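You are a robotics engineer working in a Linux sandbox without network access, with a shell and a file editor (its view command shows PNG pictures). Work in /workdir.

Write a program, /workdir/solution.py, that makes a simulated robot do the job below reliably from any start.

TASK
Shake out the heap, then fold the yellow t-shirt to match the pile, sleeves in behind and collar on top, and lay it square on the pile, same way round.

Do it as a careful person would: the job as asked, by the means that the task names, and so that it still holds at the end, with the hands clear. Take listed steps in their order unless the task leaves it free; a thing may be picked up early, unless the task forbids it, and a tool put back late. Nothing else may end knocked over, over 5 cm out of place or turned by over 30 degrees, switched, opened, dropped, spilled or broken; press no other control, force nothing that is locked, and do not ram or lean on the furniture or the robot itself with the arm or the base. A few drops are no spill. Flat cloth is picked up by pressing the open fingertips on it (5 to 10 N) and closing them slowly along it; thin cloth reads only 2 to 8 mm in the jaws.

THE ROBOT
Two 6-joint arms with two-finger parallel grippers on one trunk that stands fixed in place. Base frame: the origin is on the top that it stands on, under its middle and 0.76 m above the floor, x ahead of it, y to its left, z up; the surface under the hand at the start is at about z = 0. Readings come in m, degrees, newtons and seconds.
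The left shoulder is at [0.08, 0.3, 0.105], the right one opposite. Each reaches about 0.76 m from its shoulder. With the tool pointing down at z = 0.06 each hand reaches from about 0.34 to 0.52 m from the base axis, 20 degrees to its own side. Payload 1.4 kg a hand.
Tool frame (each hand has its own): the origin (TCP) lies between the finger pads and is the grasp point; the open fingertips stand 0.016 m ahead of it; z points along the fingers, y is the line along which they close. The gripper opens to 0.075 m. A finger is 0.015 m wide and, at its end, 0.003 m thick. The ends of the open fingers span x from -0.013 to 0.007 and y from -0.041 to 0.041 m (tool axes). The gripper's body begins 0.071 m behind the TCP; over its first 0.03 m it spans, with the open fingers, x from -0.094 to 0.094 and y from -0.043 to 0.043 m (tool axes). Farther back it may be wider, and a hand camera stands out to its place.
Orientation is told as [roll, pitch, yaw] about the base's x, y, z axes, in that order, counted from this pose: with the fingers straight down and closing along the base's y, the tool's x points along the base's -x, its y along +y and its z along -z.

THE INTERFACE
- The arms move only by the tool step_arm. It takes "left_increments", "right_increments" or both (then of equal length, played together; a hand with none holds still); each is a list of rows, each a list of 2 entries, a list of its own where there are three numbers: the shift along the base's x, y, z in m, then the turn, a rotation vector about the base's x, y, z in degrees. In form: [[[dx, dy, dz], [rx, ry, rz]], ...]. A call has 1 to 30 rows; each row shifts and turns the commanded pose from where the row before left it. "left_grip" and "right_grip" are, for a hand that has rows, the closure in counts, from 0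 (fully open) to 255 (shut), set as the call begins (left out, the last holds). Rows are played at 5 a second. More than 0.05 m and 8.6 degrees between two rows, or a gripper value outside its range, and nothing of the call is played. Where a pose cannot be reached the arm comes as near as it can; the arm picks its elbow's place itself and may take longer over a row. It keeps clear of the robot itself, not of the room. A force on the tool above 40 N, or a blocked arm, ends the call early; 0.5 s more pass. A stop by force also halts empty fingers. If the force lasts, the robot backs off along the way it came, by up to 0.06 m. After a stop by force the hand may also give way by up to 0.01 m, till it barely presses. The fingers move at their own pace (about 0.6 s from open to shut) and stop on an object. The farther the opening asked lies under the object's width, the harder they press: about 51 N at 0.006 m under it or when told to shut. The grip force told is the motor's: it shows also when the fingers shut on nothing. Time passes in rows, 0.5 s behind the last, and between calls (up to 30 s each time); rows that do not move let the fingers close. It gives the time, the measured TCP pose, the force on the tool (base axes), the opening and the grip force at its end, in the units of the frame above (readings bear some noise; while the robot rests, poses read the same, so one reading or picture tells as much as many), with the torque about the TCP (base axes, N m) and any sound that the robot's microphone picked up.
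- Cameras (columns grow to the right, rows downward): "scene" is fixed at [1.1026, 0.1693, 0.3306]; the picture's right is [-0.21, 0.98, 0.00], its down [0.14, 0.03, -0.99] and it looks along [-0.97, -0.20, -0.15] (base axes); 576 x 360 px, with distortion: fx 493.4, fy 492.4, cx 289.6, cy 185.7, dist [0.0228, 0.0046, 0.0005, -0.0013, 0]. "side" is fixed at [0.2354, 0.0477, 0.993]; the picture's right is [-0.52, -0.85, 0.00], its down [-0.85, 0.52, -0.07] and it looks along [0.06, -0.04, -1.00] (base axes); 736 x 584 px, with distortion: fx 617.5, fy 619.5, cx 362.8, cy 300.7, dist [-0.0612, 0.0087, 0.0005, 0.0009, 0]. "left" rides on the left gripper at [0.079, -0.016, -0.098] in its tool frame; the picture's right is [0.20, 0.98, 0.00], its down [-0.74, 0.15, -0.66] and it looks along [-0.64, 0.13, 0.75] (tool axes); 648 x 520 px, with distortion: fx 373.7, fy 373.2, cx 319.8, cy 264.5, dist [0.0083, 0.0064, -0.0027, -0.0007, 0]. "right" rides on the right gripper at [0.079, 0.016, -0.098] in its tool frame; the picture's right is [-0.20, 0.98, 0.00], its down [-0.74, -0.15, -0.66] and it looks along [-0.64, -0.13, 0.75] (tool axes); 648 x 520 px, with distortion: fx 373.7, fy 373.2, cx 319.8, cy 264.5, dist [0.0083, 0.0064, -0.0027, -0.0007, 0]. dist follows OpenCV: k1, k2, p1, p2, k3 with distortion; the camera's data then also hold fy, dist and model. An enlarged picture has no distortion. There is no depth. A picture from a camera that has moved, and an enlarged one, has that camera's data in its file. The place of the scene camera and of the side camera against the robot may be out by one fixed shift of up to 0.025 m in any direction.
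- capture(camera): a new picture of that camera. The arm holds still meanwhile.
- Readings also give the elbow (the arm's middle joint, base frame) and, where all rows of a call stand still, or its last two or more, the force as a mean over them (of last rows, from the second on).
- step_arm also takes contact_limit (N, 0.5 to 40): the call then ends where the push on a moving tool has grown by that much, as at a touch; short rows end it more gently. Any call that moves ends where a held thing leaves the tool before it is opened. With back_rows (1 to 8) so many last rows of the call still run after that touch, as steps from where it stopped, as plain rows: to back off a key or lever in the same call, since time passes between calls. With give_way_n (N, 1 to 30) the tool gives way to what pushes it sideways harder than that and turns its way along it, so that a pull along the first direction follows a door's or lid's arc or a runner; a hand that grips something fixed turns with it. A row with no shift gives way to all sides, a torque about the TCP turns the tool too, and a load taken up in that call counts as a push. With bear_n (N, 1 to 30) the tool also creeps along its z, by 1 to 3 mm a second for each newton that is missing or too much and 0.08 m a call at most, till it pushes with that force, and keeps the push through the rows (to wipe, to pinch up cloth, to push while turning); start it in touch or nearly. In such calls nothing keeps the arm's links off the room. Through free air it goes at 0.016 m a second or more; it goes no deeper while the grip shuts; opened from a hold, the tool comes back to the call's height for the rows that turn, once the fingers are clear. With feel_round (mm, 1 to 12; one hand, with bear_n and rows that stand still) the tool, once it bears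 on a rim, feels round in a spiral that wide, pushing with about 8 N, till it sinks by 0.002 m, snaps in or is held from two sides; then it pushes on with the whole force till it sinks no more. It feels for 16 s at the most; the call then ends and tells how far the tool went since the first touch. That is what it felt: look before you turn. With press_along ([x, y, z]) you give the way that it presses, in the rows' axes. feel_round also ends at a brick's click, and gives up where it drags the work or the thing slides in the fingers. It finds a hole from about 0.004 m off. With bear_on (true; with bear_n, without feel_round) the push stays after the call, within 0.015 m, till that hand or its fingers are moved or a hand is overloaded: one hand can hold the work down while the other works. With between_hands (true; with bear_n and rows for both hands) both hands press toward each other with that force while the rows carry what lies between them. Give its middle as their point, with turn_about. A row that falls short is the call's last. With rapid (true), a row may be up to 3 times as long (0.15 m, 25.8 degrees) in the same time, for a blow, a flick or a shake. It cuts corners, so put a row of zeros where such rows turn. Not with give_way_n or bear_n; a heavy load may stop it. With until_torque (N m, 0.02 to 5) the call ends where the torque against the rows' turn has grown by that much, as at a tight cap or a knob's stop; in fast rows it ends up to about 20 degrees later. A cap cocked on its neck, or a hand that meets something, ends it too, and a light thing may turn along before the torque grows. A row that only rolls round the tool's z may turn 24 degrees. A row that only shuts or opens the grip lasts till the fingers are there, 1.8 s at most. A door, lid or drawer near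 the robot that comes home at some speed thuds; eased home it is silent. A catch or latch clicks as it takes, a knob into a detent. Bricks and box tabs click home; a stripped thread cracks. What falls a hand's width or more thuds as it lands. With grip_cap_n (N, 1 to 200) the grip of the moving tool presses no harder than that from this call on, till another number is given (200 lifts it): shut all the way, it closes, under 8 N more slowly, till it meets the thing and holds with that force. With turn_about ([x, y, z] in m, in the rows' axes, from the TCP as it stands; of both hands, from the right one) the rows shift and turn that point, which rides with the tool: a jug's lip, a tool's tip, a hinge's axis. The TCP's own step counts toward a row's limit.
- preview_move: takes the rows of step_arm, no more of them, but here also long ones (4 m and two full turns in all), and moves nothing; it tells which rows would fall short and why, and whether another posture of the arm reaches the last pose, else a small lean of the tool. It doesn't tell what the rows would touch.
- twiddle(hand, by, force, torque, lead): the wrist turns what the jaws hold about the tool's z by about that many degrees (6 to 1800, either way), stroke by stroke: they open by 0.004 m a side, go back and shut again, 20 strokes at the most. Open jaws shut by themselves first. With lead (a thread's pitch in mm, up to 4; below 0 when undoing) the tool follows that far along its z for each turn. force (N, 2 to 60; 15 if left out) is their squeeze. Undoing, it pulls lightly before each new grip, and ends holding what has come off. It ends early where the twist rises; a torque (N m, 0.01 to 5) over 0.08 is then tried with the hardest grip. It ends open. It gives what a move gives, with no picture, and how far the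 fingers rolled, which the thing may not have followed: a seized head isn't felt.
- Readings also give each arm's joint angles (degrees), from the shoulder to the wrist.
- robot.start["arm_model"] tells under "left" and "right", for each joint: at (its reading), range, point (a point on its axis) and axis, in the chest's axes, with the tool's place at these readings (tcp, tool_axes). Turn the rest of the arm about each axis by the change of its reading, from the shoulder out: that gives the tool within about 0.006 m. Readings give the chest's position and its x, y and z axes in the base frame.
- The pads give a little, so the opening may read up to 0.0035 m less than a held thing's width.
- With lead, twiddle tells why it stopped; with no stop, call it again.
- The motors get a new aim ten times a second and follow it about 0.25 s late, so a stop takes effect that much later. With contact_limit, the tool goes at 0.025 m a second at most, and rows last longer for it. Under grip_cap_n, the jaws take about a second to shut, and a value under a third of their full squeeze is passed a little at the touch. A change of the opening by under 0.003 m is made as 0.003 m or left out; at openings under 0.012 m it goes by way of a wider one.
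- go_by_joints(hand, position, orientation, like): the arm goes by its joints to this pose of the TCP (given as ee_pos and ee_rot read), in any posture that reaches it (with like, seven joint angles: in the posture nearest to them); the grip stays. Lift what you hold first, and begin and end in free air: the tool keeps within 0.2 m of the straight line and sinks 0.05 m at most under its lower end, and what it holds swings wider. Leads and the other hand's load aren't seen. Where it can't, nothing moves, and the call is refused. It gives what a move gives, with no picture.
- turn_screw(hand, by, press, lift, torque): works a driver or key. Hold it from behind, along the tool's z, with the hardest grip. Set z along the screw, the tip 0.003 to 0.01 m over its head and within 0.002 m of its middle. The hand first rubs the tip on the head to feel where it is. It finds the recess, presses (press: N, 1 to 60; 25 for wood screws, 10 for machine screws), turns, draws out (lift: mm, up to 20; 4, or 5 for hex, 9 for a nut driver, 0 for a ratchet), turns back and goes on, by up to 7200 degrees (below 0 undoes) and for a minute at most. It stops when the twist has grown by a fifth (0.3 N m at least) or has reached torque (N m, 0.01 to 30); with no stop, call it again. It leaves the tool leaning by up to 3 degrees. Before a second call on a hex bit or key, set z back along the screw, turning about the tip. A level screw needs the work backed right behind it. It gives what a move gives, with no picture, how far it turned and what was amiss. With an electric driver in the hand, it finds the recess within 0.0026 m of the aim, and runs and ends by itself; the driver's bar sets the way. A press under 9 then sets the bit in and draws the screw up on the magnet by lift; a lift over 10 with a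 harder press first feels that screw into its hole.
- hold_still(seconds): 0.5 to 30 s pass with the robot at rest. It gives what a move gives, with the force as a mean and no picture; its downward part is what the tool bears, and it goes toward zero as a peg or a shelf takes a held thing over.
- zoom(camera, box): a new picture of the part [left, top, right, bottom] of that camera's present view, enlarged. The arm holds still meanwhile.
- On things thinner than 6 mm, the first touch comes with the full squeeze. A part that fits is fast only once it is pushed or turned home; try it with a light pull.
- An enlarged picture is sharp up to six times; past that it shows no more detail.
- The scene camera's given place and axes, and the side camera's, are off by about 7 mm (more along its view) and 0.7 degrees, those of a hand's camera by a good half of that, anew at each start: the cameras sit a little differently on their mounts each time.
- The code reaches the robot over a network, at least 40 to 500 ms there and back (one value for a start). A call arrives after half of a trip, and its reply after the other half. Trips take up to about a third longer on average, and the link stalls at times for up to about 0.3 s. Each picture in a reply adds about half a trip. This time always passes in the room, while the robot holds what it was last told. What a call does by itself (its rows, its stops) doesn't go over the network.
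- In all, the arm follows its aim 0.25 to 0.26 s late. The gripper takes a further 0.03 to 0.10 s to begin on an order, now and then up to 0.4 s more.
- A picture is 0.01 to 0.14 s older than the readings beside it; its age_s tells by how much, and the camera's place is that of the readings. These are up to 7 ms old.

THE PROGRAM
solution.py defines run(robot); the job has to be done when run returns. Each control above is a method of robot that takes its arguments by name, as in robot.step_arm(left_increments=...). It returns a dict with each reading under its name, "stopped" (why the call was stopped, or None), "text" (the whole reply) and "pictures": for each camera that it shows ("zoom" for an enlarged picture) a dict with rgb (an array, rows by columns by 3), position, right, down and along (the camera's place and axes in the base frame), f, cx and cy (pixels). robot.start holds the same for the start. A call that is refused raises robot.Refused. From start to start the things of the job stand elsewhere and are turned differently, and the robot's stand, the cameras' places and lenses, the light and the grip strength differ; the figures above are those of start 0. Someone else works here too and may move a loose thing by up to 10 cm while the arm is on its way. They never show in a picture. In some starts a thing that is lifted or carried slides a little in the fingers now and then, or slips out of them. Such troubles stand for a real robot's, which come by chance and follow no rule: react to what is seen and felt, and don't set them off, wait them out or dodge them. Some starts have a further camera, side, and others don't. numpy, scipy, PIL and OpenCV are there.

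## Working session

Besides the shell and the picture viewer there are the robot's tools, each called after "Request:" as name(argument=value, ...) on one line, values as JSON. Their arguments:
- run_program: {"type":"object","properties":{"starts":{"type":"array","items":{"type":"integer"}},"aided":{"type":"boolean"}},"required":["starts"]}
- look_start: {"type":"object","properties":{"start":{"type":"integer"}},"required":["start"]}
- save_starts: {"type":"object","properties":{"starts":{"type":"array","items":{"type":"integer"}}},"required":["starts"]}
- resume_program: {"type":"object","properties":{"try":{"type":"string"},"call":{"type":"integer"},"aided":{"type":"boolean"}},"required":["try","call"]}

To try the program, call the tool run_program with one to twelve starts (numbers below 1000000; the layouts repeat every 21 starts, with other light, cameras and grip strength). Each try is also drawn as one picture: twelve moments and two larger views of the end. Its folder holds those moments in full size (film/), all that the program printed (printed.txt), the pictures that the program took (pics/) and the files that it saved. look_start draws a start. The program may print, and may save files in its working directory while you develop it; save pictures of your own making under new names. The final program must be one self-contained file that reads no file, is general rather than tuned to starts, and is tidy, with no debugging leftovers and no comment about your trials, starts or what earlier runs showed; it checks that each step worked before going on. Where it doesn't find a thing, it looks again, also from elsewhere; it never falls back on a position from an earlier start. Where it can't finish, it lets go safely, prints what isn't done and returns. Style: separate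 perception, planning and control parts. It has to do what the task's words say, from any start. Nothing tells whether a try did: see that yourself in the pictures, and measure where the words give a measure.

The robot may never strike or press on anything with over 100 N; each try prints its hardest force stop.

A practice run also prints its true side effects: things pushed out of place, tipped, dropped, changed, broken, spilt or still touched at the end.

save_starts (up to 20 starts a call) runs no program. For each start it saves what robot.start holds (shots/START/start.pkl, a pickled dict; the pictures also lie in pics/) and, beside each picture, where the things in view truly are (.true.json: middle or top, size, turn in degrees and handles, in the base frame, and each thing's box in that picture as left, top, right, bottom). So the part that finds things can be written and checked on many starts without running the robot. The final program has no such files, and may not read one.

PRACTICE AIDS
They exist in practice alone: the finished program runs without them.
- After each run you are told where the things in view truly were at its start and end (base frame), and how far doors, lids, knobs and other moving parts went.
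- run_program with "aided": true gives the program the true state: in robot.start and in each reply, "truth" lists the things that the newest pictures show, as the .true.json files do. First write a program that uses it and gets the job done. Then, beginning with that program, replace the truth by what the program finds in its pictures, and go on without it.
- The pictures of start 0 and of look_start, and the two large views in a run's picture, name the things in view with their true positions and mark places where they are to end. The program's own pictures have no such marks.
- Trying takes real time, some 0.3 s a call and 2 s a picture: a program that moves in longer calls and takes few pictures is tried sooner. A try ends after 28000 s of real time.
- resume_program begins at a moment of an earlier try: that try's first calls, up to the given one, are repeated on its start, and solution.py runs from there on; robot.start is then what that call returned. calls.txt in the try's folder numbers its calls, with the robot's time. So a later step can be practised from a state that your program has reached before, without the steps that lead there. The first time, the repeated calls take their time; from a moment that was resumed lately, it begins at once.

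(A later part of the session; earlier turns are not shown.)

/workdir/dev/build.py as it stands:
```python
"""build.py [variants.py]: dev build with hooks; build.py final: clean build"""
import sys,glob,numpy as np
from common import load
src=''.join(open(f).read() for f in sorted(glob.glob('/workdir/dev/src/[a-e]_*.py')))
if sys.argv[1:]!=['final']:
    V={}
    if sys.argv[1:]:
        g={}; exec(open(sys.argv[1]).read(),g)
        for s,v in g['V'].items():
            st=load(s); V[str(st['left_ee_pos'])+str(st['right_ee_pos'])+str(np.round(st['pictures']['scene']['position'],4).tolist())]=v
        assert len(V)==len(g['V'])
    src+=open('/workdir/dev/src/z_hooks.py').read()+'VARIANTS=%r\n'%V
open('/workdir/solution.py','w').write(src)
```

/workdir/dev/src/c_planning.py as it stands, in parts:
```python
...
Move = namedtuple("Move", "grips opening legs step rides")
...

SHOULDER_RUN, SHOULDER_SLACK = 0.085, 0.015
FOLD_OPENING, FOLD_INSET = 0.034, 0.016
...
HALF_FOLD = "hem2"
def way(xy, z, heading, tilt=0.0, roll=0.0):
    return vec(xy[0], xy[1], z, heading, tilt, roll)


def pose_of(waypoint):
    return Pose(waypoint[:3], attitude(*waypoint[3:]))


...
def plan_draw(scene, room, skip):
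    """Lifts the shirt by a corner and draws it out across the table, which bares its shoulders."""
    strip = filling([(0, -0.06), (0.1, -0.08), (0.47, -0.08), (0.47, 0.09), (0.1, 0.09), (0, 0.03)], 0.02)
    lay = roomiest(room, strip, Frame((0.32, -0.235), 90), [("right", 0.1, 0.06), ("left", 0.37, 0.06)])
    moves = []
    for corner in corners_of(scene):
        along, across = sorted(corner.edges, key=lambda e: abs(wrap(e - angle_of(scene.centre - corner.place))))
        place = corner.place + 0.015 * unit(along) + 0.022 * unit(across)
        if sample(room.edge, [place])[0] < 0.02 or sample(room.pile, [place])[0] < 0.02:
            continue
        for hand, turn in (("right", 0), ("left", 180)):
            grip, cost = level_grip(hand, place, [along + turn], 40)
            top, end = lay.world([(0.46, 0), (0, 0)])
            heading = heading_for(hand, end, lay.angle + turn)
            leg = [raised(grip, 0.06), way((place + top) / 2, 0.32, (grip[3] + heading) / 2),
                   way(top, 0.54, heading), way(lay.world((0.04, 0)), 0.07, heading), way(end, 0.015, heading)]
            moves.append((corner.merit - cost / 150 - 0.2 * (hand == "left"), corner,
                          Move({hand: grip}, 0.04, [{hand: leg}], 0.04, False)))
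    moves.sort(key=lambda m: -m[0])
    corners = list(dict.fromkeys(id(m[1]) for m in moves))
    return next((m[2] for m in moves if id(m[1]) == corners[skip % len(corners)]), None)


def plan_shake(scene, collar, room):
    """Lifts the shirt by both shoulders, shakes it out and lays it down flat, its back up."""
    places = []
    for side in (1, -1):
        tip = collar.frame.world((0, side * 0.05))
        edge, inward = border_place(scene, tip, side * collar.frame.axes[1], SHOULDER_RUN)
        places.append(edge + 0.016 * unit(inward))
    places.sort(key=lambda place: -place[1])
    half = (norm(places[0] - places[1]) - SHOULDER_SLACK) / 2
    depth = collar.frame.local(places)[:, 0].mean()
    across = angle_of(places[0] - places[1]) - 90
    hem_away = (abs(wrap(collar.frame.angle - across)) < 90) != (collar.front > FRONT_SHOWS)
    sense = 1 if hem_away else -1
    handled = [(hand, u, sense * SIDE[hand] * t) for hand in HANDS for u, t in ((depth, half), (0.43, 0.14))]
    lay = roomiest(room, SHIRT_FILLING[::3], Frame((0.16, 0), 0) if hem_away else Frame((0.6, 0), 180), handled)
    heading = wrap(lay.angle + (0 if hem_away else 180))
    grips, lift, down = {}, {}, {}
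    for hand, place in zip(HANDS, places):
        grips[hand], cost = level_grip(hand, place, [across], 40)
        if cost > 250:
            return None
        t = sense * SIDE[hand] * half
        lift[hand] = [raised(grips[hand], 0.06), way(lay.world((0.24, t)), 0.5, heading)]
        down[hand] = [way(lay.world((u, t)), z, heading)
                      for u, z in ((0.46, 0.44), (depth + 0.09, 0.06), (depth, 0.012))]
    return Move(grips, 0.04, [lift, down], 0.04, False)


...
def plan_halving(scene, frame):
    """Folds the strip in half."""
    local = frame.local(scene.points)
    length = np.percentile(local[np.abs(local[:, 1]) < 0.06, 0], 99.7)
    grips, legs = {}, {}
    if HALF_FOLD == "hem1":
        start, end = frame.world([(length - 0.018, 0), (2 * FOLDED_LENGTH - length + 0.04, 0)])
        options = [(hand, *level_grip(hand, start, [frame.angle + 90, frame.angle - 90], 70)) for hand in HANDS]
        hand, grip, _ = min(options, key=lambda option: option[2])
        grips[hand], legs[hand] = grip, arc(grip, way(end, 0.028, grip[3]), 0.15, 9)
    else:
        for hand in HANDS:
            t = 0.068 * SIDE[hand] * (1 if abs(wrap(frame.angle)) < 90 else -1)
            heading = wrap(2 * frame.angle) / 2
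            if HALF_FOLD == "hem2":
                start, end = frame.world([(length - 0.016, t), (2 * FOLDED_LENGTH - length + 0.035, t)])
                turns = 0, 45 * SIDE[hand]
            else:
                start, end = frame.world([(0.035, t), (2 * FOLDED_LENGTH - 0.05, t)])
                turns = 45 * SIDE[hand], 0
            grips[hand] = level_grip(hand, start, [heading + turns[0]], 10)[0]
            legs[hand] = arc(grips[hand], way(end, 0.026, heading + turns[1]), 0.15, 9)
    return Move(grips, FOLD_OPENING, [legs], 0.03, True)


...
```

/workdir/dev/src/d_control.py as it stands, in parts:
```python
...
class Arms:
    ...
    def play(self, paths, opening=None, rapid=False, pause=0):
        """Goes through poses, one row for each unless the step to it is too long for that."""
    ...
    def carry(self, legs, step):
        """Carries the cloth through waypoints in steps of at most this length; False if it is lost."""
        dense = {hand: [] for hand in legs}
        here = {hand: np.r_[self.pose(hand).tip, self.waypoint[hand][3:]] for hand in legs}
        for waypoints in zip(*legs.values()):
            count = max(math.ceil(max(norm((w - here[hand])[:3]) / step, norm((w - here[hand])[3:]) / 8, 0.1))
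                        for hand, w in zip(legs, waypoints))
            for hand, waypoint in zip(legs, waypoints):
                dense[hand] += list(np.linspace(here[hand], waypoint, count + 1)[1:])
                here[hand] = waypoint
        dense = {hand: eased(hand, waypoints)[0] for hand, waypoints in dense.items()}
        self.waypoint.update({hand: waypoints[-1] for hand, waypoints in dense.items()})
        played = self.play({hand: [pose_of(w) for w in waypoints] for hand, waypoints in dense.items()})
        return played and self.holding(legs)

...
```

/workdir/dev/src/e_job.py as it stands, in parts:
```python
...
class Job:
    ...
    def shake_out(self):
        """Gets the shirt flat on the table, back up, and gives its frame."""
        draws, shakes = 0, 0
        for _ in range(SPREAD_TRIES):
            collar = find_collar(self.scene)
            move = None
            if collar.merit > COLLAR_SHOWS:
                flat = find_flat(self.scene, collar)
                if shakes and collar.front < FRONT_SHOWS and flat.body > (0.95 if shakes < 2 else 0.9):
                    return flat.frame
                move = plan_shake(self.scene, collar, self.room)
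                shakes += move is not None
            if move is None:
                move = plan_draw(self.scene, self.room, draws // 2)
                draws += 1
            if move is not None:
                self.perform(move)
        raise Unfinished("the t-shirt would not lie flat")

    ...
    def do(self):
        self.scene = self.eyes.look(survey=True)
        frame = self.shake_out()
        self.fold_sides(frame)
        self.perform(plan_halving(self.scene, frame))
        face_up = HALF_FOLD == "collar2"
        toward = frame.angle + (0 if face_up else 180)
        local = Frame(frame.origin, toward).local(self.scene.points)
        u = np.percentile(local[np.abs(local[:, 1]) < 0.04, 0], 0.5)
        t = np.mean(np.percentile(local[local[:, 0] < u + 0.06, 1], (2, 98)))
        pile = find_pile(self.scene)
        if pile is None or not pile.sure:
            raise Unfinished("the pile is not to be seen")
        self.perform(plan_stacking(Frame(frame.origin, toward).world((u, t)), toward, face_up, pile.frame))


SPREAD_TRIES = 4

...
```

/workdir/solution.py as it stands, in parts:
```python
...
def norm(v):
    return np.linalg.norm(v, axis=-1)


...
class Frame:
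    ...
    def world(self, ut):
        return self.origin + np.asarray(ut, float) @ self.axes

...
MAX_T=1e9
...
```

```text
    find_collar [([0.296,-0.008],142.3),1.4266,0.0431]
    roomiest ([0.32,-0.285],96.0)
    plan_draw ([0],({'right': [0.273,-0.018,0.0,147.101,0.0,0.0]},'->',{'right': [0.32,-0.285,0.015,96.0,0.0,0.0]}))
[5] hover   t=6.4 w=1 |r16 [0.273,-0.018,0.05] [0,0,147] F[-1,0,0] g0.04  
[6] pic right
    offset_seen [[-0.008,0.006],0.0003]
[7] pinch   t=7.4 w=1 |r1 [0.265,-0.012,0.012] [0,0,147] F[-1,0,0] g0.04  
[8] pinch   t=9.0 w=1 |r4 [0.265,-0.012,0.012] [0,0,147] F[-1,0,0] g0.04  
[9] pinch   t=10.4 w=1 |r3 [0.265,-0.012,0.012] [0,0,147] F[-1,0,0] g0.004  
[10] pinch   t=11.4 w=1 |r1 [0.265,-0.012,0.042] [0,0,147] F[-1,0,0] g0.004  
[11] carry   t=18.2 w=1 |r30 [0.286,0.042,0.393] [0,-66,96] F[-1,0,0] g0.004  
[12] carry   t=22.2 w=1 |r16 [0.32,-0.285,0.015] [0,0,96] F[-1,0,0] g0.004  
[13] release t=24.2 w=1 |r6 [0.32,-0.285,0.105] [0,0,96] F[-1,0,0] g0.0259  
[14] park    t=27.8 w=1 |r14 [0.355,-0.296,0.34] [7,56,-131] F[-1,0,0] g0.004  
[15] pic side
[16] pic left
[17] pic right
    LOOK 17 views 3 area 0.0529 centre [0.357, -0.165] shift [-0.003, 0.002] None
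    find_collar [([0.26,-0.202],0.2),3.3275,0.0096]
    find_flat [([0.257,-0.202],1.1),0.341,[0.9324,0.1548],0.0]
    roomiest ([0.15,-0.04],0.0)
    plan_shake ([],({'left': [0.308,-0.083,0.0,3.568,0.0,0.0],'right': [0.323,-0.311,0.0,3.568,0.0,0.0]},'->',{'left': [0.206,0.066,0.012,0.0,0.0,0.0],'right': [0.206,-0.146,0.012,0.0,0.0,0.0]}))
[18] hover   t=30.6 w=2 |l10 [0.309,-0.083,0.05] [0,-6,4] F[0,0,0] g0.04 |r10 [0.323,-0.311,0.05] [0,0,4] F[-1,0,0] g0.04  
[19] pic left
    offset_seen [[-0.004,0.002],0.0002]
[20] pic right
    offset_seen [[-0.004,0.002],0.0003]
[21] pinch   t=31.6 w=2 |l1 [0.304,-0.081,0.012] [0,0,4] F[0,0,0] g0.04 |r1 [0.319,-0.309,0.012] [0,0,4] F[-1,0,0] g0.04  
[22] pinch   t=33.2 w=2 |l4 [0.304,-0.081,0.012] [0,0,4] F[0,0,0] g0.04 |r4 [0.319,-0.309,0.012] [0,0,4] F[-1,0,0] g0.04  
[23] pinch   t=34.6 w=2 |l3 [0.304,-0.081,0.012] [0,0,4] F[0,0,0] g0.004 |r3 [0.319,-0.309,0.012] [0,0,4] F[-1,0,0] g0.004  
[24] pinch   t=35.6 w=2 |l1 [0.304,-0.081,0.042] [0,0,4] F[0,0,0] g0.004 |r1 [0.319,-0.309,0.042] [0,0,4] F[-1,0,0] g0.004  
[25] carry   t=40.2 w=2 |l19 [0.39,0.066,0.5] [0,-84,0] F[0,0,0] g0.004 |r19 [0.39,-0.146,0.5] [0,-84,0] F[-1,0,0] g0.004  
[26] shake   t=42.6 w=2 |l8 [0.39,0.066,0.5] [0,-84,0] F[0,0,0] g0.004 |r8 [0.39,-0.146,0.5] [0,-84,0] F[-1,0,0] g0.004  
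[27] carry   t=49.4 w=2 |l30 [0.296,0.066,0.06] [0,0,0] F[0,0,0] g0.004 |r30 [0.296,-0.146,0.06] [0,0,0] F[-1,0,0] g0.004  
[28] carry   t=50.8 w=2 |l3 [0.206,0.066,0.012] [0,0,0] F[0,0,0] g0.004 |r3 [0.206,-0.146,0.012] [0,0,0] F[-1,0,0] g0.004  
[29] release t=52.8 w=2 |l6 [0.206,0.066,0.102] [0,0,0] F[0,0,0] g0.0259 |r6 [0.206,-0.146,0.102] [0,0,0] F[-1,0,0] g0.0259  
[30] park    t=55.8 w=2 |l11 [0.355,0.296,0.34] [-7,56,131] F[0,0,0] g0.004 |r11 [0.355,-0.296,0.34] [7,56,-131] F[-1,0,0] g0.004  
[31] pic side
    LOOK 31 views 1 area 0.1151 centre [0.382, -0.056] shift [-0.006, 0.004] None
    find_collar [([0.574,-0.081],179.4),3.2336,0.0808]
    find_flat [([0.578,-0.083],179.4),0.8237,[0.0,1.0],0.0]
    roomiest ([0.61,-0.02],177.0)
    plan_shake ([],({'left': [0.53,0.04,0.0,-2.548,20.0,0.0],'right': [0.52,-0.183,0.0,-2.548,6.0,0.0]},'->',{'left': [0.566,0.086,0.012,-3.0,0.0,0.0],'right': [0.555,-0.121,0.012,-3.0,0.0,0.0]}))
[32] hover   t=58.4 w=3 |l9 [0.53,0.04,0.05] [0,-26,-2] F[0,0,0] g0.04 |r9 [0.52,-0.183,0.05] [0,-12,-2] F[-1,0,0] g0.04  
[33] pic left
    offset_seen [[0.0,0.002],0.0003]
[34] pic right
    offset_seen [[0.0,0.0],0.0003]
[35] pinch   t=59.4 w=3 |l1 [0.525,0.042,0.011] [0,-20,-2] F[0,0,0] g0.04 |r1 [0.518,-0.183,0.012] [0,-6,-2] F[-1,0,0] g0.04  
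[36] pinch   t=61.0 w=3 |l4 [0.525,0.042,0.011] [0,-20,-2] F[0,0,0] g0.04 |r4 [0.518,-0.183,0.012] [0,-6,-2] F[-1,0,0] g0.04  
[37] pinch   t=62.4 w=3 |l3 [0.525,0.042,0.011] [0,-20,-2] F[0,0,0] g0.004 |r3 [0.518,-0.183,0.012] [0,-6,-2] F[-1,0,0] g0.004  
[38] pinch   t=63.4 w=3 |l1 [0.525,0.042,0.041] [0,-20,-2] F[0,0,0] g0.004 |r1 [0.518,-0.183,0.042] [0,-6,-2] F[-1,0,0] g0.004  
[39] carry   t=67.6 w=3 |l17 [0.376,0.096,0.5] [0,-84,-3] F[0,0,0] g0.004 |r17 [0.365,-0.111,0.5] [0,-84,-3] F[-1,0,0] g0.004  
[40] shake   t=70.0 w=3 |l8 [0.376,0.096,0.5] [0,-84,-3] F[0,0,0] g0.004 |r8 [0.365,-0.111,0.5] [0,-84,-3] F[-1,0,0] g0.004  
[41] carry   t=76.8 w=3 |l30 [0.536,0.088,0.028] [0,-18,-3] F[0,0,0] g0.004 |r30 [0.525,-0.12,0.028] [0,-12,-3] F[-1,0,0] g0.004  
[42] carry   t=77.8 w=3 |l1 [0.566,0.086,0.012] [0,-24,-3] F[0,0,0] g0.004 |r1 [0.555,-0.121,0.012] [0,-18,-3] F[-1,0,0] g0.004  
[43] release t=79.8 w=3 |l6 [0.566,0.086,0.102] [0,-30,-3] F[0,0,0] g0.0259 |r6 [0.555,-0.121,0.102] [0,-30,-3] F[-1,0,0] g0.0259  
[44] park    t=82.0 w=3 |l7 [0.355,0.296,0.34] [-7,56,131] F[0,0,0] g0.004 |r7 [0.355,-0.296,0.34] [7,56,-131] F[-1,0,0] g0.004  
[45] pic side
    LOOK 45 views 1 area 0.1150 centre [0.382, -0.056] shift [-0.006, 0.005] None
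    find_collar [([0.573,-0.082],-180.0),3.2126,0.0738]
    find_flat [([0.578,-0.082],179.5),0.8229,[0.0,1.0],0.0]
    roomiest ([0.61,-0.02],177.0)
    plan_shake ([],({'left': [0.529,0.039,0.0,-3.013,20.0,0.0],'right': [0.518,-0.183,0.0,-3.013,4.0,0.0]},'->',{'left': [0.566,0.086,0.012,-3.0,0.0,0.0],'right': [0.555,-0.121,0.012,-3.0,0.0,0.0]}))
[52] pinch   t=89.6 w=4 |l1 [0.525,0.041,0.041] [0,-20,-3] F[0,0,0] g0.004 |r1 [0.517,-0.183,0.042] [0,-4,-3] F[-1,0,0] g0.004 ## ['UNREACHABLE END'] 
[53] carry   t=93.6 w=4 |l16 [0.376,0.096,0.5] [0,-84,-3] F[0,0,0] g0.004 |r16 [0.365,-0.111,0.5] [0,-84,-3] F[-1,0,0] g0.004  
[54] shake   t=96.0 w=4 |l8 [0.376,0.096,0.5] [0,-84,-3] F[0,0,0] g0.004 |r8 [0.365,-0.111,0.5] [0,-84,-3] F[-1,0,0] g0.004  
[55] carry   t=102.8 w=4 |l30 [0.536,0.087,0.028] [0,-18,-3] F[0,0,0] g0.004 |r30 [0.525,-0.119,0.028] [0,-12,-3] F[-1,0,0] g0.004  
[56] carry   t=103.8 w=4 |l1 [0.566,0.086,0.012] [0,-24,-3] F[0,0,0] g0.004 |r1 [0.555,-0.121,0.012] [0,-18,-3] F[-1,0,0] g0.004  
[57] release t=105.8 w=4 |l6 [0.566,0.086,0.102] [0,-30,-3] F[0,0,0] g0.0259 |r6 [0.555,-0.121,0.102] [0,-24,-3] F[-1,0,0] g0.0259  
[58] park    t=108.0 w=4 |l7 [0.355,0.296,0.34] [-7,56,131] F[0,0,0] g0.004 |r7 [0.355,-0.296,0.34] [7,56,-131] F[-1,0,0] g0.004  
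[59] pic side
    LOOK 59 views 1 area 0.1075 centre [0.382, -0.047] shift [-0.006, 0.006] None
Not done: the t-shirt would not lie flat
[60] pic scene
END {}
real	0m5.166s
user	0m4.975s
sys	0m0.360s
```

```bash
cd /workdir/dev; python3 - <<'E'
p='src/d_control.py'; s=open(p).read()
s=s.replace("norm((w - here[hand])[3:]) / 8, 0.1))","norm((w - here[hand])[3:]) / 12, 0.1))")
s=s.replace("""        played = self.play({hand: [pose_of(w) for w in waypoints] for hand, waypoints in dense.items()})
""","""        played = self.play({hand: [pose_of(w) for w in waypoints] for hand, waypoints in dense.items()}, rapid=True)
""")
open(p,'w').write(s)
p='src/c_planning.py'; s=open(p).read()
s=s.replace("Move({hand: grip}, 0.04, [{hand: leg}], 0.04, False)","Move({hand: grip}, 0.04, [{hand: leg}], 0.049, False)")
s=s.replace("""        down[hand] = [way(lay.world((u, t)), z, heading)
                      for u, z in ((0.46, 0.44), (depth + 0.09, 0.06), (depth, 0.012))]
    return Move(grips, 0.04, [lift, down], 0.04, False)""","""        down[hand] = [way(lay.world((u, t)), z, heading, 22 * sense)
                      for u, z in ((0.46, 0.44), (depth + 0.09, 0.06), (depth, 0.012))]
    return Move(grips, 0.04, [lift, down], 0.047, False)""")
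s=s.replace("SHOULDER_RUN, SHOULDER_SLACK = 0.085, 0.015","SHOULDER_RUN, SHOULDER_SLACK = 0.1, 0.015")
open(p,'w').write(s)
p='src/e_job.py'; s=open(p).read()
s=s.replace("if pile is None or not pile.sure:","if pile is None:")
open(p,'w').write(s)
E
cat > v.py <<'E'
V={}
runs=[0.10,0.125,0.15]; halves=['hem2','collar2','hem1']
for i,s in enumerate([2,4,5,6,10,15,19,23,25,0,17,20]):
    V[s]=dict(SHOULDER_RUN=runs[i%3],HALF_FOLD=halves[(i+i//3)%3],MAX_T=200)
    if i%2: V[s].update(FOLD_OPENING=0.026,FOLD_INSET=0.012)
E
python3 build.py v.py; cp ../solution.py /tmp/keep.py; sed -i 's/^SPREAD_TRIES = 4/SPREAD_TRIES = 4\nFRONT_SHOWS=1/; s/(0.95 if shakes < 2 else 0.9)/0.5/' ../solution.py;  for n in 2 4 5; do python3 fake2.py $n 006_start2/pics/000_side 006_start2/pics/009_side 006_start2/pics/035_side 006_start2/pics/035_side 006_start2/pics/047_side 006_start2/pics/070_side; grep -v -e pic -e pinch -e park -e offset -e LOOK /tmp/fk/log.txt | cut -c1-230 | tail -$((n==2?34:12)); done; cp /tmp/keep.py ../solution.py
```

```text
[26] carry   t=42.0 w=3 |l20 [0.213,0.082,0.012] [0,-22,0] F[0,0,0] g0.004 |r20 [0.213,-0.162,0.012] [0,-22,0] F[-1,0,0] g0.004  
[27] release t=44.0 w=3 |l6 [0.213,0.082,0.102] [0,-22,0] F[0,0,0] g0.0259 |r6 [0.213,-0.162,0.102] [0,-22,0] F[-1,0,0] g0.0259  
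    find_collar [([0.574,-0.081],179.4),3.2336,0.0808]
    find_flat [([0.578,-0.083],179.4),0.8237,[0.0,1.0],0.0]
    plan_flap ([1,'sleeve'],({'right': [0.418,-0.222,0.0,-0.624,0.0,0.0]},'->',{'right': [0.419,-0.136,0.016,-0.624,0.0,0.0]}))
[30] hover   t=49.2 w=3 |r9 [0.418,-0.222,0.05] [0,0,-1] F[-1,0,0] g0.0341  
[36] carry   t=56.6 w=3 |r8 [0.419,-0.136,0.016] [0,0,-1] F[-1,0,0] g0.004  
[37] release t=58.6 w=3 |r6 [0.419,-0.136,0.106] [0,-6,-1] F[-1,0,0] g0.0259  
    plan_flap ([1,'hem'],({'right': [0.216,-0.212,0.0,-0.624,-8.0,0.0]},'->',{'right': [0.217,-0.129,0.012,-0.624,-8.0,0.0]}))
[40] hover   t=65.0 w=3 |r13 [0.216,-0.212,0.05] [0,8,-1] F[-1,0,0] g0.0341  
[46] carry   t=72.4 w=4 |r8 [0.217,-0.129,0.012] [0,8,-1] F[-1,0,0] g0.004  
[47] release t=74.4 w=4 |r6 [0.217,-0.129,0.102] [0,8,-1] F[-1,0,0] g0.0259  
    plan_flap ([-1,'sleeve'],({'left': [0.466,0.148,0.0,-0.624,0.0,0.0]},'->',{'left': [0.463,-0.114,0.016,-0.624,0.0,0.0]}))
[50] hover   t=79.8 w=4 |l9 [0.466,0.148,0.05] [0,0,-1] F[0,0,0] g0.0341  
[56] carry   t=89.0 w=4 |l17 [0.463,-0.112,0.016] [0,-36,-1] F[0,0,0] g0.004  
[57] release t=91.0 w=4 |l6 [0.463,-0.112,0.106] [0,-48,-1] F[0,0,0] g0.0259  
    plan_flap ([-1,'hem'],None)
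    plan_flap ([1,'rest'],({'right': [0.284,-0.2,0.0,-0.624,0.0,0.0]},'->',{'right': [0.285,-0.146,0.012,-0.624,0.0,0.0]}))
[60] hover   t=96.6 w=4 |r10 [0.284,-0.2,0.05] [0,0,-1] F[-1,0,0] g0.0341  
[66] carry   t=104.0 w=4 |r8 [0.285,-0.146,0.012] [0,0,-1] F[-1,0,0] g0.004  
[67] release t=106.0 w=4 |r6 [0.285,-0.146,0.102] [0,0,-1] F[-1,0,0] g0.0259  
    plan_flap ([-1,'rest'],None)
    plan_halving ([],({'left': [0.213,-0.011,0.0,-0.624,0.0,0.0],'right': [0.211,-0.147,0.0,-0.624,0.0,0.0]},'->',{'left': [0.48,-0.014,0.026,44.376,0.0,0.0],'right': [0.479,-0.15,0.026,-45.624,0.0,0.0]}))
[70] hover   t=111.8 w=4 |l10 [0.213,-0.011,0.05] [0,0,-1] F[0,0,0] g0.0341 |r10 [0.211,-0.147,0.05] [0,0,-1] F[-1,0,0] g0.0341  
[77] carry   t=121.0 w=5 |l17 [0.48,-0.012,0.026] [-12,0,44] F[0,0,0] g0.004 |r17 [0.478,-0.15,0.026] [0,0,-46] F[-1,0,0] g0.004  
[78] release t=123.0 w=5 |l6 [0.48,-0.012,0.116] [-18,0,44] F[0,0,0] g0.0259 |r6 [0.479,-0.15,0.116] [6,-6,-46] F[-1,0,0] g0.0259  
    find_folded [([0.453,0.262],169.9),1.0,0.0015,True]
    find_pile [([0.453,0.262],169.9),1.0,0.0015,True]
    plan_stacking ([False],({'left': [0.212,-0.087,0.0,-90.624,0.0,0.0]},'->',{'left': [0.241,0.299,0.062,79.857,0.0,0.0]}))
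[81] hover   t=129.8 w=5 |l20 [0.212,-0.087,0.05] [0,0,-91] F[0,0,0] g0.055  
[87] carry   t=141.6 w=6 |l30 [0.445,0.263,0.224] [-22,0,80] F[0,0,0] g0.004  
[88] carry   t=144.4 w=6 |l10 [0.241,0.3,0.062] [0,0,80] F[0,0,0] g0.004  
[89] release t=146.4 w=6 |l6 [0.241,0.3,0.152] [-6,0,80] F[0,0,0] g0.0259  
END {}
    plan_halving ([],({'left': [0.544,-0.015,0.0,34.376,40.0,0.0],'right': [0.542,-0.151,0.0,-45.624,14.0,0.0]},'->',{'left': [0.183,-0.011,0.026,-0.624,0.0,0.0],'right': [0.181,-0.147,0.026,-0.624,0.0,0.0]}))
[70] hover   t=111.2 w=5 |l8 [0.544,-0.015,0.05] [-12,-40,34] F[0,-1,0] g0.0259 |r8 [0.542,-0.151,0.05] [0,-20,-46] F[0,0,1] g0.0259  
[77] carry   t=121.4 w=5 |l21 [0.183,-0.009,0.026] [0,0,-1] F[0,-1,0] g0.004 |r21 [0.183,-0.147,0.026] [0,0,-1] F[0,0,1] g0.004  
[78] release t=123.4 w=5 |l6 [0.183,-0.009,0.116] [0,0,-1] F[0,-1,0] g0.0259 |r6 [0.183,-0.147,0.116] [0,0,-1] F[0,0,1] g0.0259  
    find_folded [([0.454,0.263],170.4),1.0,0.0015,True]
    find_pile [([0.454,0.263],170.4),1.0,0.0015,True]
    plan_stacking ([True],({'right': [0.55,-0.087,0.0,-90.624,-14.0,0.0]},'->',{'right': [0.242,0.299,0.062,80.39,42.0,0.0]}))
[81] hover   t=128.2 w=6 |r8 [0.55,-0.087,0.05] [0,20,-91] F[0,0,1] g0.055  
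[87] carry   t=140.0 w=6 |r30 [0.474,0.259,0.265] [3,-86,80] F[0,0,1] g0.004  
[88] carry   t=143.2 w=6 |r12 [0.242,0.298,0.062] [0,-42,80] F[0,0,1] g0.004  
[89] release t=145.2 w=6 |r6 [0.242,0.299,0.152] [0,-48,80] F[0,0,1] g0.0259  
END {}
    plan_halving ([],({'left': [0.214,-0.079,0.0,-90.624,0.0,0.0]},'->',{'left': [0.474,-0.082,0.028,-90.624,0.0,0.0]}))
[70] hover   t=114.6 w=3 |l20 [0.214,-0.079,0.05] [0,0,-91] F[0,0,1] g0.0341  
[76] carry   t=123.8 w=4 |l17 [0.472,-0.082,0.028] [0,-36,-91] F[0,0,1] g0.004  
[77] release t=125.8 w=4 |l6 [0.472,-0.082,0.118] [0,-48,-91] F[0,0,1] g0.0259  
    find_folded [([0.452,0.261],170.1),1.0,0.0014,True]
    find_pile [([0.452,0.261],170.1),1.0,0.0014,True]
    plan_stacking ([False],({'left': [0.21,-0.088,0.0,-90.624,0.0,0.0]},'->',{'left': [0.24,0.298,0.062,80.057,0.0,0.0]}))
[80] hover   t=133.6 w=4 |l20 [0.21,-0.088,0.05] [0,0,-91] F[0,0,1] g0.055  
[86] carry   t=145.4 w=4 |l30 [0.444,0.263,0.224] [-19,0,80] F[0,0,1] g0.004  
[87] carry   t=148.2 w=4 |l10 [0.24,0.298,0.062] [0,0,80] F[0,0,1] g0.004  
[88] release t=150.2 w=4 |l6 [0.24,0.298,0.152] [-6,0,80] F[0,0,1] g0.0259  
END {}
```

```bash
cd /workdir/dev; sed -i 's/t = 0.068 \* SIDE/t = 0.073 * SIDE/' src/c_planning.py; python3 build.py v.py
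```

```text
(no output)
```

Request:
run_program(starts=[2,4,5,6,10,15,19,23,25,0,17,20], aided=true)

```text
start 2: the program ran to its end; ended at 89 s after 47 calls; force stops 0; side effects: none; picture: runs/008_start2/film.png
truly, at the start (base frame, m): yellow t-shirt middle [0.205, 0.066, 0.033], its own corners (two of the hem, then the upper outer ends) [[0.131, 0.049, 0.002], [0.182, 0.064, 0.001], [0.257, -0.027, 0.001], [0.139, 0.129, 0.001]], the middle of its top edge [0.284, 0.045, 0.003], 19% lying open; folded blue t-shirt middle [0.339, 0.272, 0.031], turned -100.0 degrees; folded green t-shirt middle [0.336, 0.259, 0.01], turned -102.0 degrees; glass middle [0.635, 0.228, 0.045], turned -174.0 degrees; water carafe middle [0.66, 0.378, 0.105], turned 180.0 degrees; orange middle [0.57, 0.563, 0.038], turned -177.0 degrees; fruit bowl middle [0.605, 0.553, 0.036], turned -180.0 degrees; apple middle [0.642, 0.554, 0.037], turned -179.0 degrees
truly, at the end (base frame, m): yellow t-shirt middle [0.262, 0.203, 0.048], its own corners (two of the hem, then the upper outer ends) [[0.329, 0.204, 0.045], [0.272, 0.271, 0.043], [0.226, 0.137, 0.006], [0.242, 0.179, 0.001]], the middle of its top edge [0.247, 0.085, 0.006], 26% lying open; folded blue t-shirt middle [0.34, 0.272, 0.031], turned -100.0 degrees; folded green t-shirt middle [0.336, 0.259, 0.01], turned -102.0 degrees; water carafe middle [0.66, 0.378, 0.105], turned 180.0 degrees; glass middle [0.635, 0.228, 0.045], turned -174.0 degrees

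start 4: the program ran to its end; ended at 85 s after 46 calls; force stops 0; side effects: none; picture: runs/008_start4/film.png
truly, at the start (base frame, m): yellow t-shirt middle [0.204, 0.036, 0.033], its own corners (two of the hem, then the upper outer ends) [[0.127, 0.039, 0.002], [0.181, 0.04, 0.001], [0.229, -0.067, 0.001], [0.157, 0.115, 0.001]], the middle of its top edge [0.274, -0.005, 0.003], 19% lying open; folded blue t-shirt middle [0.324, 0.264, 0.031], turned -67.0 degrees; folded green t-shirt middle [0.326, 0.256, 0.01], turned -70.0 degrees; glass middle [0.616, 0.263, 0.045], turned -170.0 degrees; water carafe middle [0.66, 0.378, 0.105], turned 180.0 degrees; orange middle [0.57, 0.563, 0.038], turned -177.0 degrees; fruit bowl middle [0.605, 0.553, 0.036], turned -180.0 degrees; apple middle [0.642, 0.554, 0.037], turned -179.0 degrees
truly, at the end (base frame, m): yellow t-shirt middle [0.39, 0.121, 0.033], its own corners (two of the hem, then the upper outer ends) [[0.347, 0.166, 0.015], [0.482, 0.159, 0.002], [0.387, 0.093, 0.001], [0.327, 0.048, 0.002]], the middle of its top edge [0.315, 0.171, 0.049], 20% lying open; folded blue t-shirt middle [0.324, 0.264, 0.031], turned -67.0 degrees; folded green t-shirt middle [0.326, 0.256, 0.01], turned -70.0 degrees; glass middle [0.616, 0.263, 0.045], turned -170.0 degrees; water carafe middle [0.66, 0.378, 0.105], turned 180.0 degrees

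start 5: the program ran to its end; ended at 88 s after 46 calls; force stops 0; side effects: none; picture: runs/008_start5/film.png
truly, at the start (base frame, m): yellow t-shirt middle [0.229, 0.043, 0.033], its own corners (two of the hem, then the upper outer ends) [[0.153, 0.037, 0.002], [0.206, 0.045, 0.001], [0.267, -0.055, 0.001], [0.172, 0.115, 0.001]], the middle of its top edge [0.304, 0.012, 0.003], 18% lying open; folded blue t-shirt middle [0.299, 0.301, 0.031], turned -70.0 degrees; folded green t-shirt middle [0.301, 0.296, 0.01], turned -73.0 degrees; water carafe middle [0.66, 0.378, 0.105], turned 180.0 degrees; glass middle [0.657, 0.221, 0.045], turned -178.0 degrees; orange middle [0.57, 0.563, 0.038], turned -177.0 degrees; fruit bowl middle [0.605, 0.553, 0.036], turned -180.0 degrees; apple middle [0.642, 0.554, 0.037], turned -179.0 degrees
truly, at the end (base frame, m): yellow t-shirt middle [0.319, 0.192, 0.051], its own corners (two of the hem, then the upper outer ends) [[0.349, 0.209, 0.039], [0.403, 0.22, 0.016], [0.308, 0.151, 0.029], [0.31, 0.26, 0.051]], the middle of its top edge [0.267, 0.249, 0.089], 17% lying open; folded blue t-shirt middle [0.299, 0.301, 0.031], turned -70.0 degrees; folded green t-shirt middle [0.301, 0.296, 0.01], turned -73.0 degrees; water carafe middle [0.66, 0.378, 0.105], turned 180.0 degrees; glass middle [0.657, 0.221, 0.045], turned -178.0 degrees

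start 6: the program ran to its end; ended at 98 s after 46 calls; force stops 0; side effects: none; picture: runs/008_start6/film.png
truly, at the start (base frame, m): yellow t-shirt middle [0.198, 0.059, 0.033], its own corners (two of the hem, then the upper outer ends) [[0.131, 0.022, 0.002], [0.176, 0.05, 0.001], [0.273, -0.016, 0.001], [0.117, 0.102, 0.001]], the middle of its top edge [0.279, 0.061, 0.003], 19% lying open; folded blue t-shirt middle [0.307, 0.287, 0.031], turned -88.0 degrees; folded green t-shirt middle [0.307, 0.279, 0.01], turned -90.0 degrees; glass middle [0.631, 0.273, 0.045], turned 171.0 degrees; water carafe middle [0.66, 0.378, 0.105], turned 180.0 degrees; orange middle [0.57, 0.563, 0.038], turned -177.0 degrees; fruit bowl middle [0.605, 0.553, 0.036], turned -180.0 degrees
truly, at the end (base frame, m): yellow t-shirt middle [0.343, -0.074, 0.017], its own corners (two of the hem, then the upper outer ends) [[0.376, 0.132, 0.003], [0.41, 0.026, 0.028], [0.334, -0.256, 0.001], [0.261, 0.069, 0.003]], the middle of its top edge [0.326, -0.135, 0.017], 35% lying open; folded blue t-shirt middle [0.307, 0.287, 0.031], turned -88.0 degrees; folded green t-shirt middle [0.307, 0.279, 0.01], turned -90.0 degrees; water carafe middle [0.66, 0.378, 0.105], turned 180.0 degrees; glass middle [0.631, 0.273, 0.045], turned 171.0 degrees

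start 10: the program ran to its end; ended at 78 s after 46 calls; force stops 0; side effects: none; picture: runs/008_start10/film.png
truly, at the start (base frame, m): yellow t-shirt middle [0.165, 0.072, 0.033], its own corners (two of the hem, then the upper outer ends) [[0.093, 0.046, 0.002], [0.142, 0.067, 0.001], [0.228, -0.013, 0.001], [0.091, 0.127, 0.001]], the middle of its top edge [0.246, 0.062, 0.003], 19% lying open; folded blue t-shirt middle [0.356, 0.271, 0.031], turned -80.0 degrees; folded green t-shirt middle [0.359, 0.269, 0.01], turned -83.0 degrees; water carafe middle [0.66, 0.378, 0.105], turned 180.0 degrees; glass middle [0.665, 0.228, 0.045], turned 174.0 degrees; orange middle [0.569, 0.566, 0.038], turned -178.0 degrees; fruit bowl middle [0.604, 0.556, 0.036], turned 179.0 degrees; apple middle [0.641, 0.557, 0.037], turned 180.0 degrees
truly, at the end (base frame, m): yellow t-shirt middle [0.318, 0.124, 0.039], its own corners (two of the hem, then the upper outer ends) [[0.284, 0.06, 0.001], [0.382, 0.116, 0.002], [0.258, 0.2, 0.042], [0.254, 0.054, 0.006]], the middle of its top edge [0.297, 0.143, 0.002], 22% lying open; folded blue t-shirt middle [0.357, 0.271, 0.031], turned -80.0 degrees; folded green t-shirt middle [0.359, 0.269, 0.01], turned -83.0 degrees; water carafe middle [0.66, 0.378, 0.105], turned 180.0 degrees; glass middle [0.665, 0.228, 0.045], turned 174.0 degrees

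start 15: the program ran to its end; ended at 42 s after 29 calls; force stops 0; side effects: child tee is still touched; picture: runs/008_start15/film.png
truly, at the start (base frame, m): yellow t-shirt middle [0.224, 0.02, 0.033], its own corners (two of the hem, then the upper outer ends) [[0.15, 0.0, 0.002], [0.201, 0.017, 0.001], [0.278, -0.071, 0.001], [0.155, 0.081, 0.001]], the middle of its top edge [0.303, 0.002, 0.003], 19% lying open; folded blue t-shirt middle [0.319, 0.272, 0.031], turned -105.0 degrees; folded green t-shirt middle [0.315, 0.264, 0.01], turned -108.0 degrees; glass middle [0.64, 0.277, 0.045], turned -176.0 degrees; water carafe middle [0.66, 0.378, 0.105], turned 180.0 degrees; orange middle [0.553, 0.566, 0.038], turned -177.0 degrees; fruit bowl middle [0.589, 0.556, 0.036], turned -180.0 degrees; apple middle [0.626, 0.558, 0.037], turned -179.0 degrees
truly, at the end (base frame, m): yellow t-shirt middle [0.349, -0.29, 0.196], its own corners (two of the hem, then the upper outer ends) [[0.37, -0.296, 0.377], [0.33, -0.236, 0.115], [0.285, -0.361, 0.298], [0.428, -0.218, 0.029]], the middle of its top edge [0.333, -0.268, 0.217], 14% lying open; folded blue t-shirt middle [0.319, 0.272, 0.031], turned -105.0 degrees; folded green t-shirt middle [0.315, 0.264, 0.01], turned -108.0 degrees; water carafe middle [0.66, 0.378, 0.105], turned 180.0 degrees; glass middle [0.64, 0.277, 0.045], turned -176.0 degrees

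start 19: the program ran to its end; ended at 105 s after 52 calls; force stops 0; side effects: none; picture: runs/008_start19/film.png
truly, at the start (base frame, m): yellow t-shirt middle [0.228, 0.044, 0.033], its own corners (two of the hem, then the upper outer ends) [[0.153, 0.031, 0.002], [0.205, 0.043, 0.001], [0.275, -0.051, 0.001], [0.166, 0.111, 0.001]], the middle of its top edge [0.306, 0.019, 0.003], 19% lying open; folded blue t-shirt middle [0.338, 0.268, 0.031], turned -95.0 degrees; folded green t-shirt middle [0.336, 0.255, 0.01], turned -97.0 degrees; glass middle [0.609, 0.256, 0.045], turned 162.0 degrees; water carafe middle [0.66, 0.378, 0.105], turned 180.0 degrees; orange middle [0.57, 0.563, 0.038], turned -177.0 degrees; fruit bowl middle [0.605, 0.553, 0.036], turned -180.0 degrees; apple middle [0.642, 0.554, 0.037], turned -179.0 degrees
truly, at the end (base frame, m): yellow t-shirt middle [0.6, -0.061, 0.017], its own corners (two of the hem, then the upper outer ends) [[0.515, 0.164, 0.002], [0.581, -0.049, 0.001], [0.587, -0.221, 0.002], [0.629, 0.041, 0.001]], the middle of its top edge [0.576, -0.071, 0.035], 30% lying open; folded blue t-shirt middle [0.342, 0.27, 0.031], turned -94.0 degrees; folded green t-shirt middle [0.337, 0.256, 0.01], turned -97.0 degrees; glass middle [0.609, 0.256, 0.045], turned 162.0 degrees; water carafe middle [0.66, 0.378, 0.105], turned 180.0 degrees

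start 23: the program ran to its end; ended at 89 s after 47 calls; force stops 0; side effects: none; picture: runs/008_start23/film.png
truly, at the start (base frame, m): yellow t-shirt middle [0.205, 0.066, 0.033], its own corners (two of the hem, then the upper outer ends) [[0.131, 0.049, 0.002], [0.182, 0.064, 0.001], [0.257, -0.027, 0.001], [0.139, 0.129, 0.001]], the middle of its top edge [0.284, 0.045, 0.003], 19% lying open; folded blue t-shirt middle [0.339, 0.272, 0.031], turned -100.0 degrees; folded green t-shirt middle [0.336, 0.259, 0.01], turned -102.0 degrees; glass middle [0.635, 0.228, 0.045], turned -174.0 degrees; water carafe middle [0.66, 0.378, 0.105], turned 180.0 degrees; orange middle [0.57, 0.563, 0.038], turned -177.0 degrees; fruit bowl middle [0.605, 0.553, 0.036], turned -180.0 degrees
truly, at the end (base frame, m): yellow t-shirt middle [0.283, -0.111, 0.02], its own corners (two of the hem, then the upper outer ends) [[0.262, 0.023, 0.007], [0.239, 0.073, 0.003], [0.219, -0.164, 0.001], [0.391, -0.135, 0.007]], the middle of its top edge [0.29, -0.215, 0.01], 36% lying open; folded blue t-shirt middle [0.339, 0.272, 0.031], turned -100.0 degrees; folded green t-shirt middle [0.336, 0.259, 0.01], turned -102.0 degrees; water carafe middle [0.66, 0.378, 0.105], turned 180.0 degrees; glass middle [0.635, 0.228, 0.045], turned -174.0 degrees

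start 25: the program ran to its end; ended at 86 s after 46 calls; force stops 1, the hardest at 40 N; side effects: none; picture: runs/008_start25/film.png
truly, at the start (base frame, m): yellow t-shirt middle [0.204, 0.036, 0.033], its own corners (two of the hem, then the upper outer ends) [[0.127, 0.039, 0.002], [0.181, 0.04, 0.001], [0.229, -0.067, 0.001], [0.157, 0.115, 0.001]], the middle of its top edge [0.274, -0.005, 0.003], 19% lying open; folded blue t-shirt middle [0.324, 0.264, 0.031], turned -67.0 degrees; folded green t-shirt middle [0.326, 0.256, 0.01], turned -70.0 degrees; glass middle [0.616, 0.263, 0.045], turned -170.0 degrees; water carafe middle [0.66, 0.378, 0.105], turned 180.0 degrees; orange middle [0.57, 0.563, 0.038], turned -177.0 degrees; fruit bowl middle [0.605, 0.553, 0.036], turned -180.0 degrees; apple middle [0.642, 0.554, 0.037], turned -179.0 degrees
truly, at the end (base frame, m): yellow t-shirt middle [0.285, 0.177, 0.061], its own corners (two of the hem, then the upper outer ends) [[0.302, 0.139, 0.001], [0.32, 0.098, 0.006], [0.267, 0.133, 0.074], [0.264, 0.235, 0.042]], the middle of its top edge [0.216, 0.145, 0.022], 16% lying open; folded blue t-shirt middle [0.325, 0.268, 0.031], turned -66.0 degrees; folded green t-shirt middle [0.327, 0.258, 0.01], turned -69.0 degrees; glass middle [0.616, 0.263, 0.045], turned -170.0 degrees; water carafe middle [0.66, 0.378, 0.105], turned 180.0 degrees

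start 0: the program ran to its end; ended at 29 s after 15 calls; force stops 0; side effects: child tee on the floor; picture: runs/008_start0/film.png
truly, at the start (base frame, m): yellow t-shirt middle [0.313, 0.003, 0.033], its own corners (two of the hem, then the upper outer ends) [[0.352, 0.069, 0.002], [0.328, 0.021, 0.001], [0.21, 0.028, 0.001], [0.405, 0.008, 0.001]], the middle of its top edge [0.245, -0.041, 0.003], 19% lying open; folded blue t-shirt middle [0.313, -0.337, 0.031], turned 136.0 degrees; folded green t-shirt middle [0.307, -0.33, 0.01], turned 133.0 degrees; orange middle [0.349, -0.659, 0.038], turned 48.0 degrees; glass middle [0.074, -0.478, 0.045], turned 34.0 degrees; water carafe middle [0.154, -0.593, 0.105], turned 45.0 degrees; fruit bowl middle [0.317, -0.677, 0.036], turned 45.0 degrees; apple middle [0.291, -0.704, 0.037], turned 46.0 degrees
truly, at the end (base frame, m): yellow t-shirt middle [0.351, 0.433, -0.746], its own corners (two of the hem, then the upper outer ends) [[0.494, 0.611, -0.756], [0.496, 0.353, -0.751], [0.277, 0.35, -0.753], [0.369, 0.599, -0.759]], the middle of its top edge [0.209, 0.413, -0.758], 47% lying open; folded blue t-shirt middle [0.313, -0.337, 0.031], turned 136.0 degrees; folded green t-shirt middle [0.307, -0.33, 0.01], turned 133.0 degrees; water carafe middle [0.154, -0.593, 0.105], turned 45.0 degrees

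start 17: the program ran to its end; ended at 89 s after 46 calls; force stops 0; side effects: none; picture: runs/008_start17/film.png
truly, at the start (base frame, m): yellow t-shirt middle [0.336, 0.003, 0.033], its own corners (two of the hem, then the upper outer ends) [[0.365, 0.073, 0.002], [0.347, 0.023, 0.001], [0.23, 0.013, 0.001], [0.426, 0.02, 0.001]], the middle of its top edge [0.274, -0.05, 0.003], 19% lying open; folded blue t-shirt middle [0.359, -0.322, 0.031], turned 149.0 degrees; folded green t-shirt middle [0.356, -0.322, 0.01], turned 146.0 degrees; glass middle [0.164, -0.49, 0.045], turned 48.0 degrees
truly, at the end (base frame, m): yellow t-shirt middle [0.292, 0.15, 0.027], its own corners (two of the hem, then the upper outer ends) [[0.358, 0.162, 0.008], [0.326, 0.196, 0.007], [0.206, 0.185, 0.006], [0.293, 0.073, 0.001]], the middle of its top edge [0.351, 0.169, 0.002], 20% lying open; folded blue t-shirt middle [0.359, -0.322, 0.031], turned 149.0 degrees; folded green t-shirt middle [0.356, -0.322, 0.01], turned 146.0 degrees; glass middle [0.164, -0.49, 0.045], turned 48.0 degrees

start 20: the program ran to its end; ended at 25 s after 17 calls; force stops 0; side effects: child tee on the floor; picture: runs/008_start20/film.png
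truly, at the start (base frame, m): yellow t-shirt middle [0.235, -0.056, 0.033], its own corners (two of the hem, then the upper outer ends) [[0.296, -0.011, 0.002], [0.255, -0.045, 0.001], [0.15, 0.008, 0.001], [0.321, -0.088, 0.001]], the middle of its top edge [0.155, -0.069, 0.003], 19% lying open; folded blue t-shirt middle [0.325, -0.264, 0.031], turned 134.0 degrees; folded green t-shirt middle [0.319, -0.256, 0.01], turned 131.0 degrees; orange middle [0.349, -0.659, 0.038], turned 48.0 degrees; glass middle [0.087, -0.5, 0.045], turned 72.0 degrees; water carafe middle [0.154, -0.593, 0.105], turned 45.0 degrees; fruit bowl middle [0.317, -0.677, 0.036], turned 45.0 degrees; apple middle [0.291, -0.704, 0.037], turned 46.0 degrees
truly, at the end (base frame, m): yellow t-shirt middle [0.436, 0.385, -0.737], its own corners (two of the hem, then the upper outer ends) [[0.628, 0.459, -0.752], [0.45, 0.253, -0.758], [0.435, 0.547, -0.753], [0.479, 0.349, -0.69]], the middle of its top edge [0.345, 0.364, -0.758], 38% lying open; folded blue t-shirt middle [0.325, -0.264, 0.031], turned 134.0 degrees; folded green t-shirt middle [0.319, -0.256, 0.01], turned 131.0 degrees; water carafe middle [0.154, -0.593, 0.105], turned 45.0 degrees
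```

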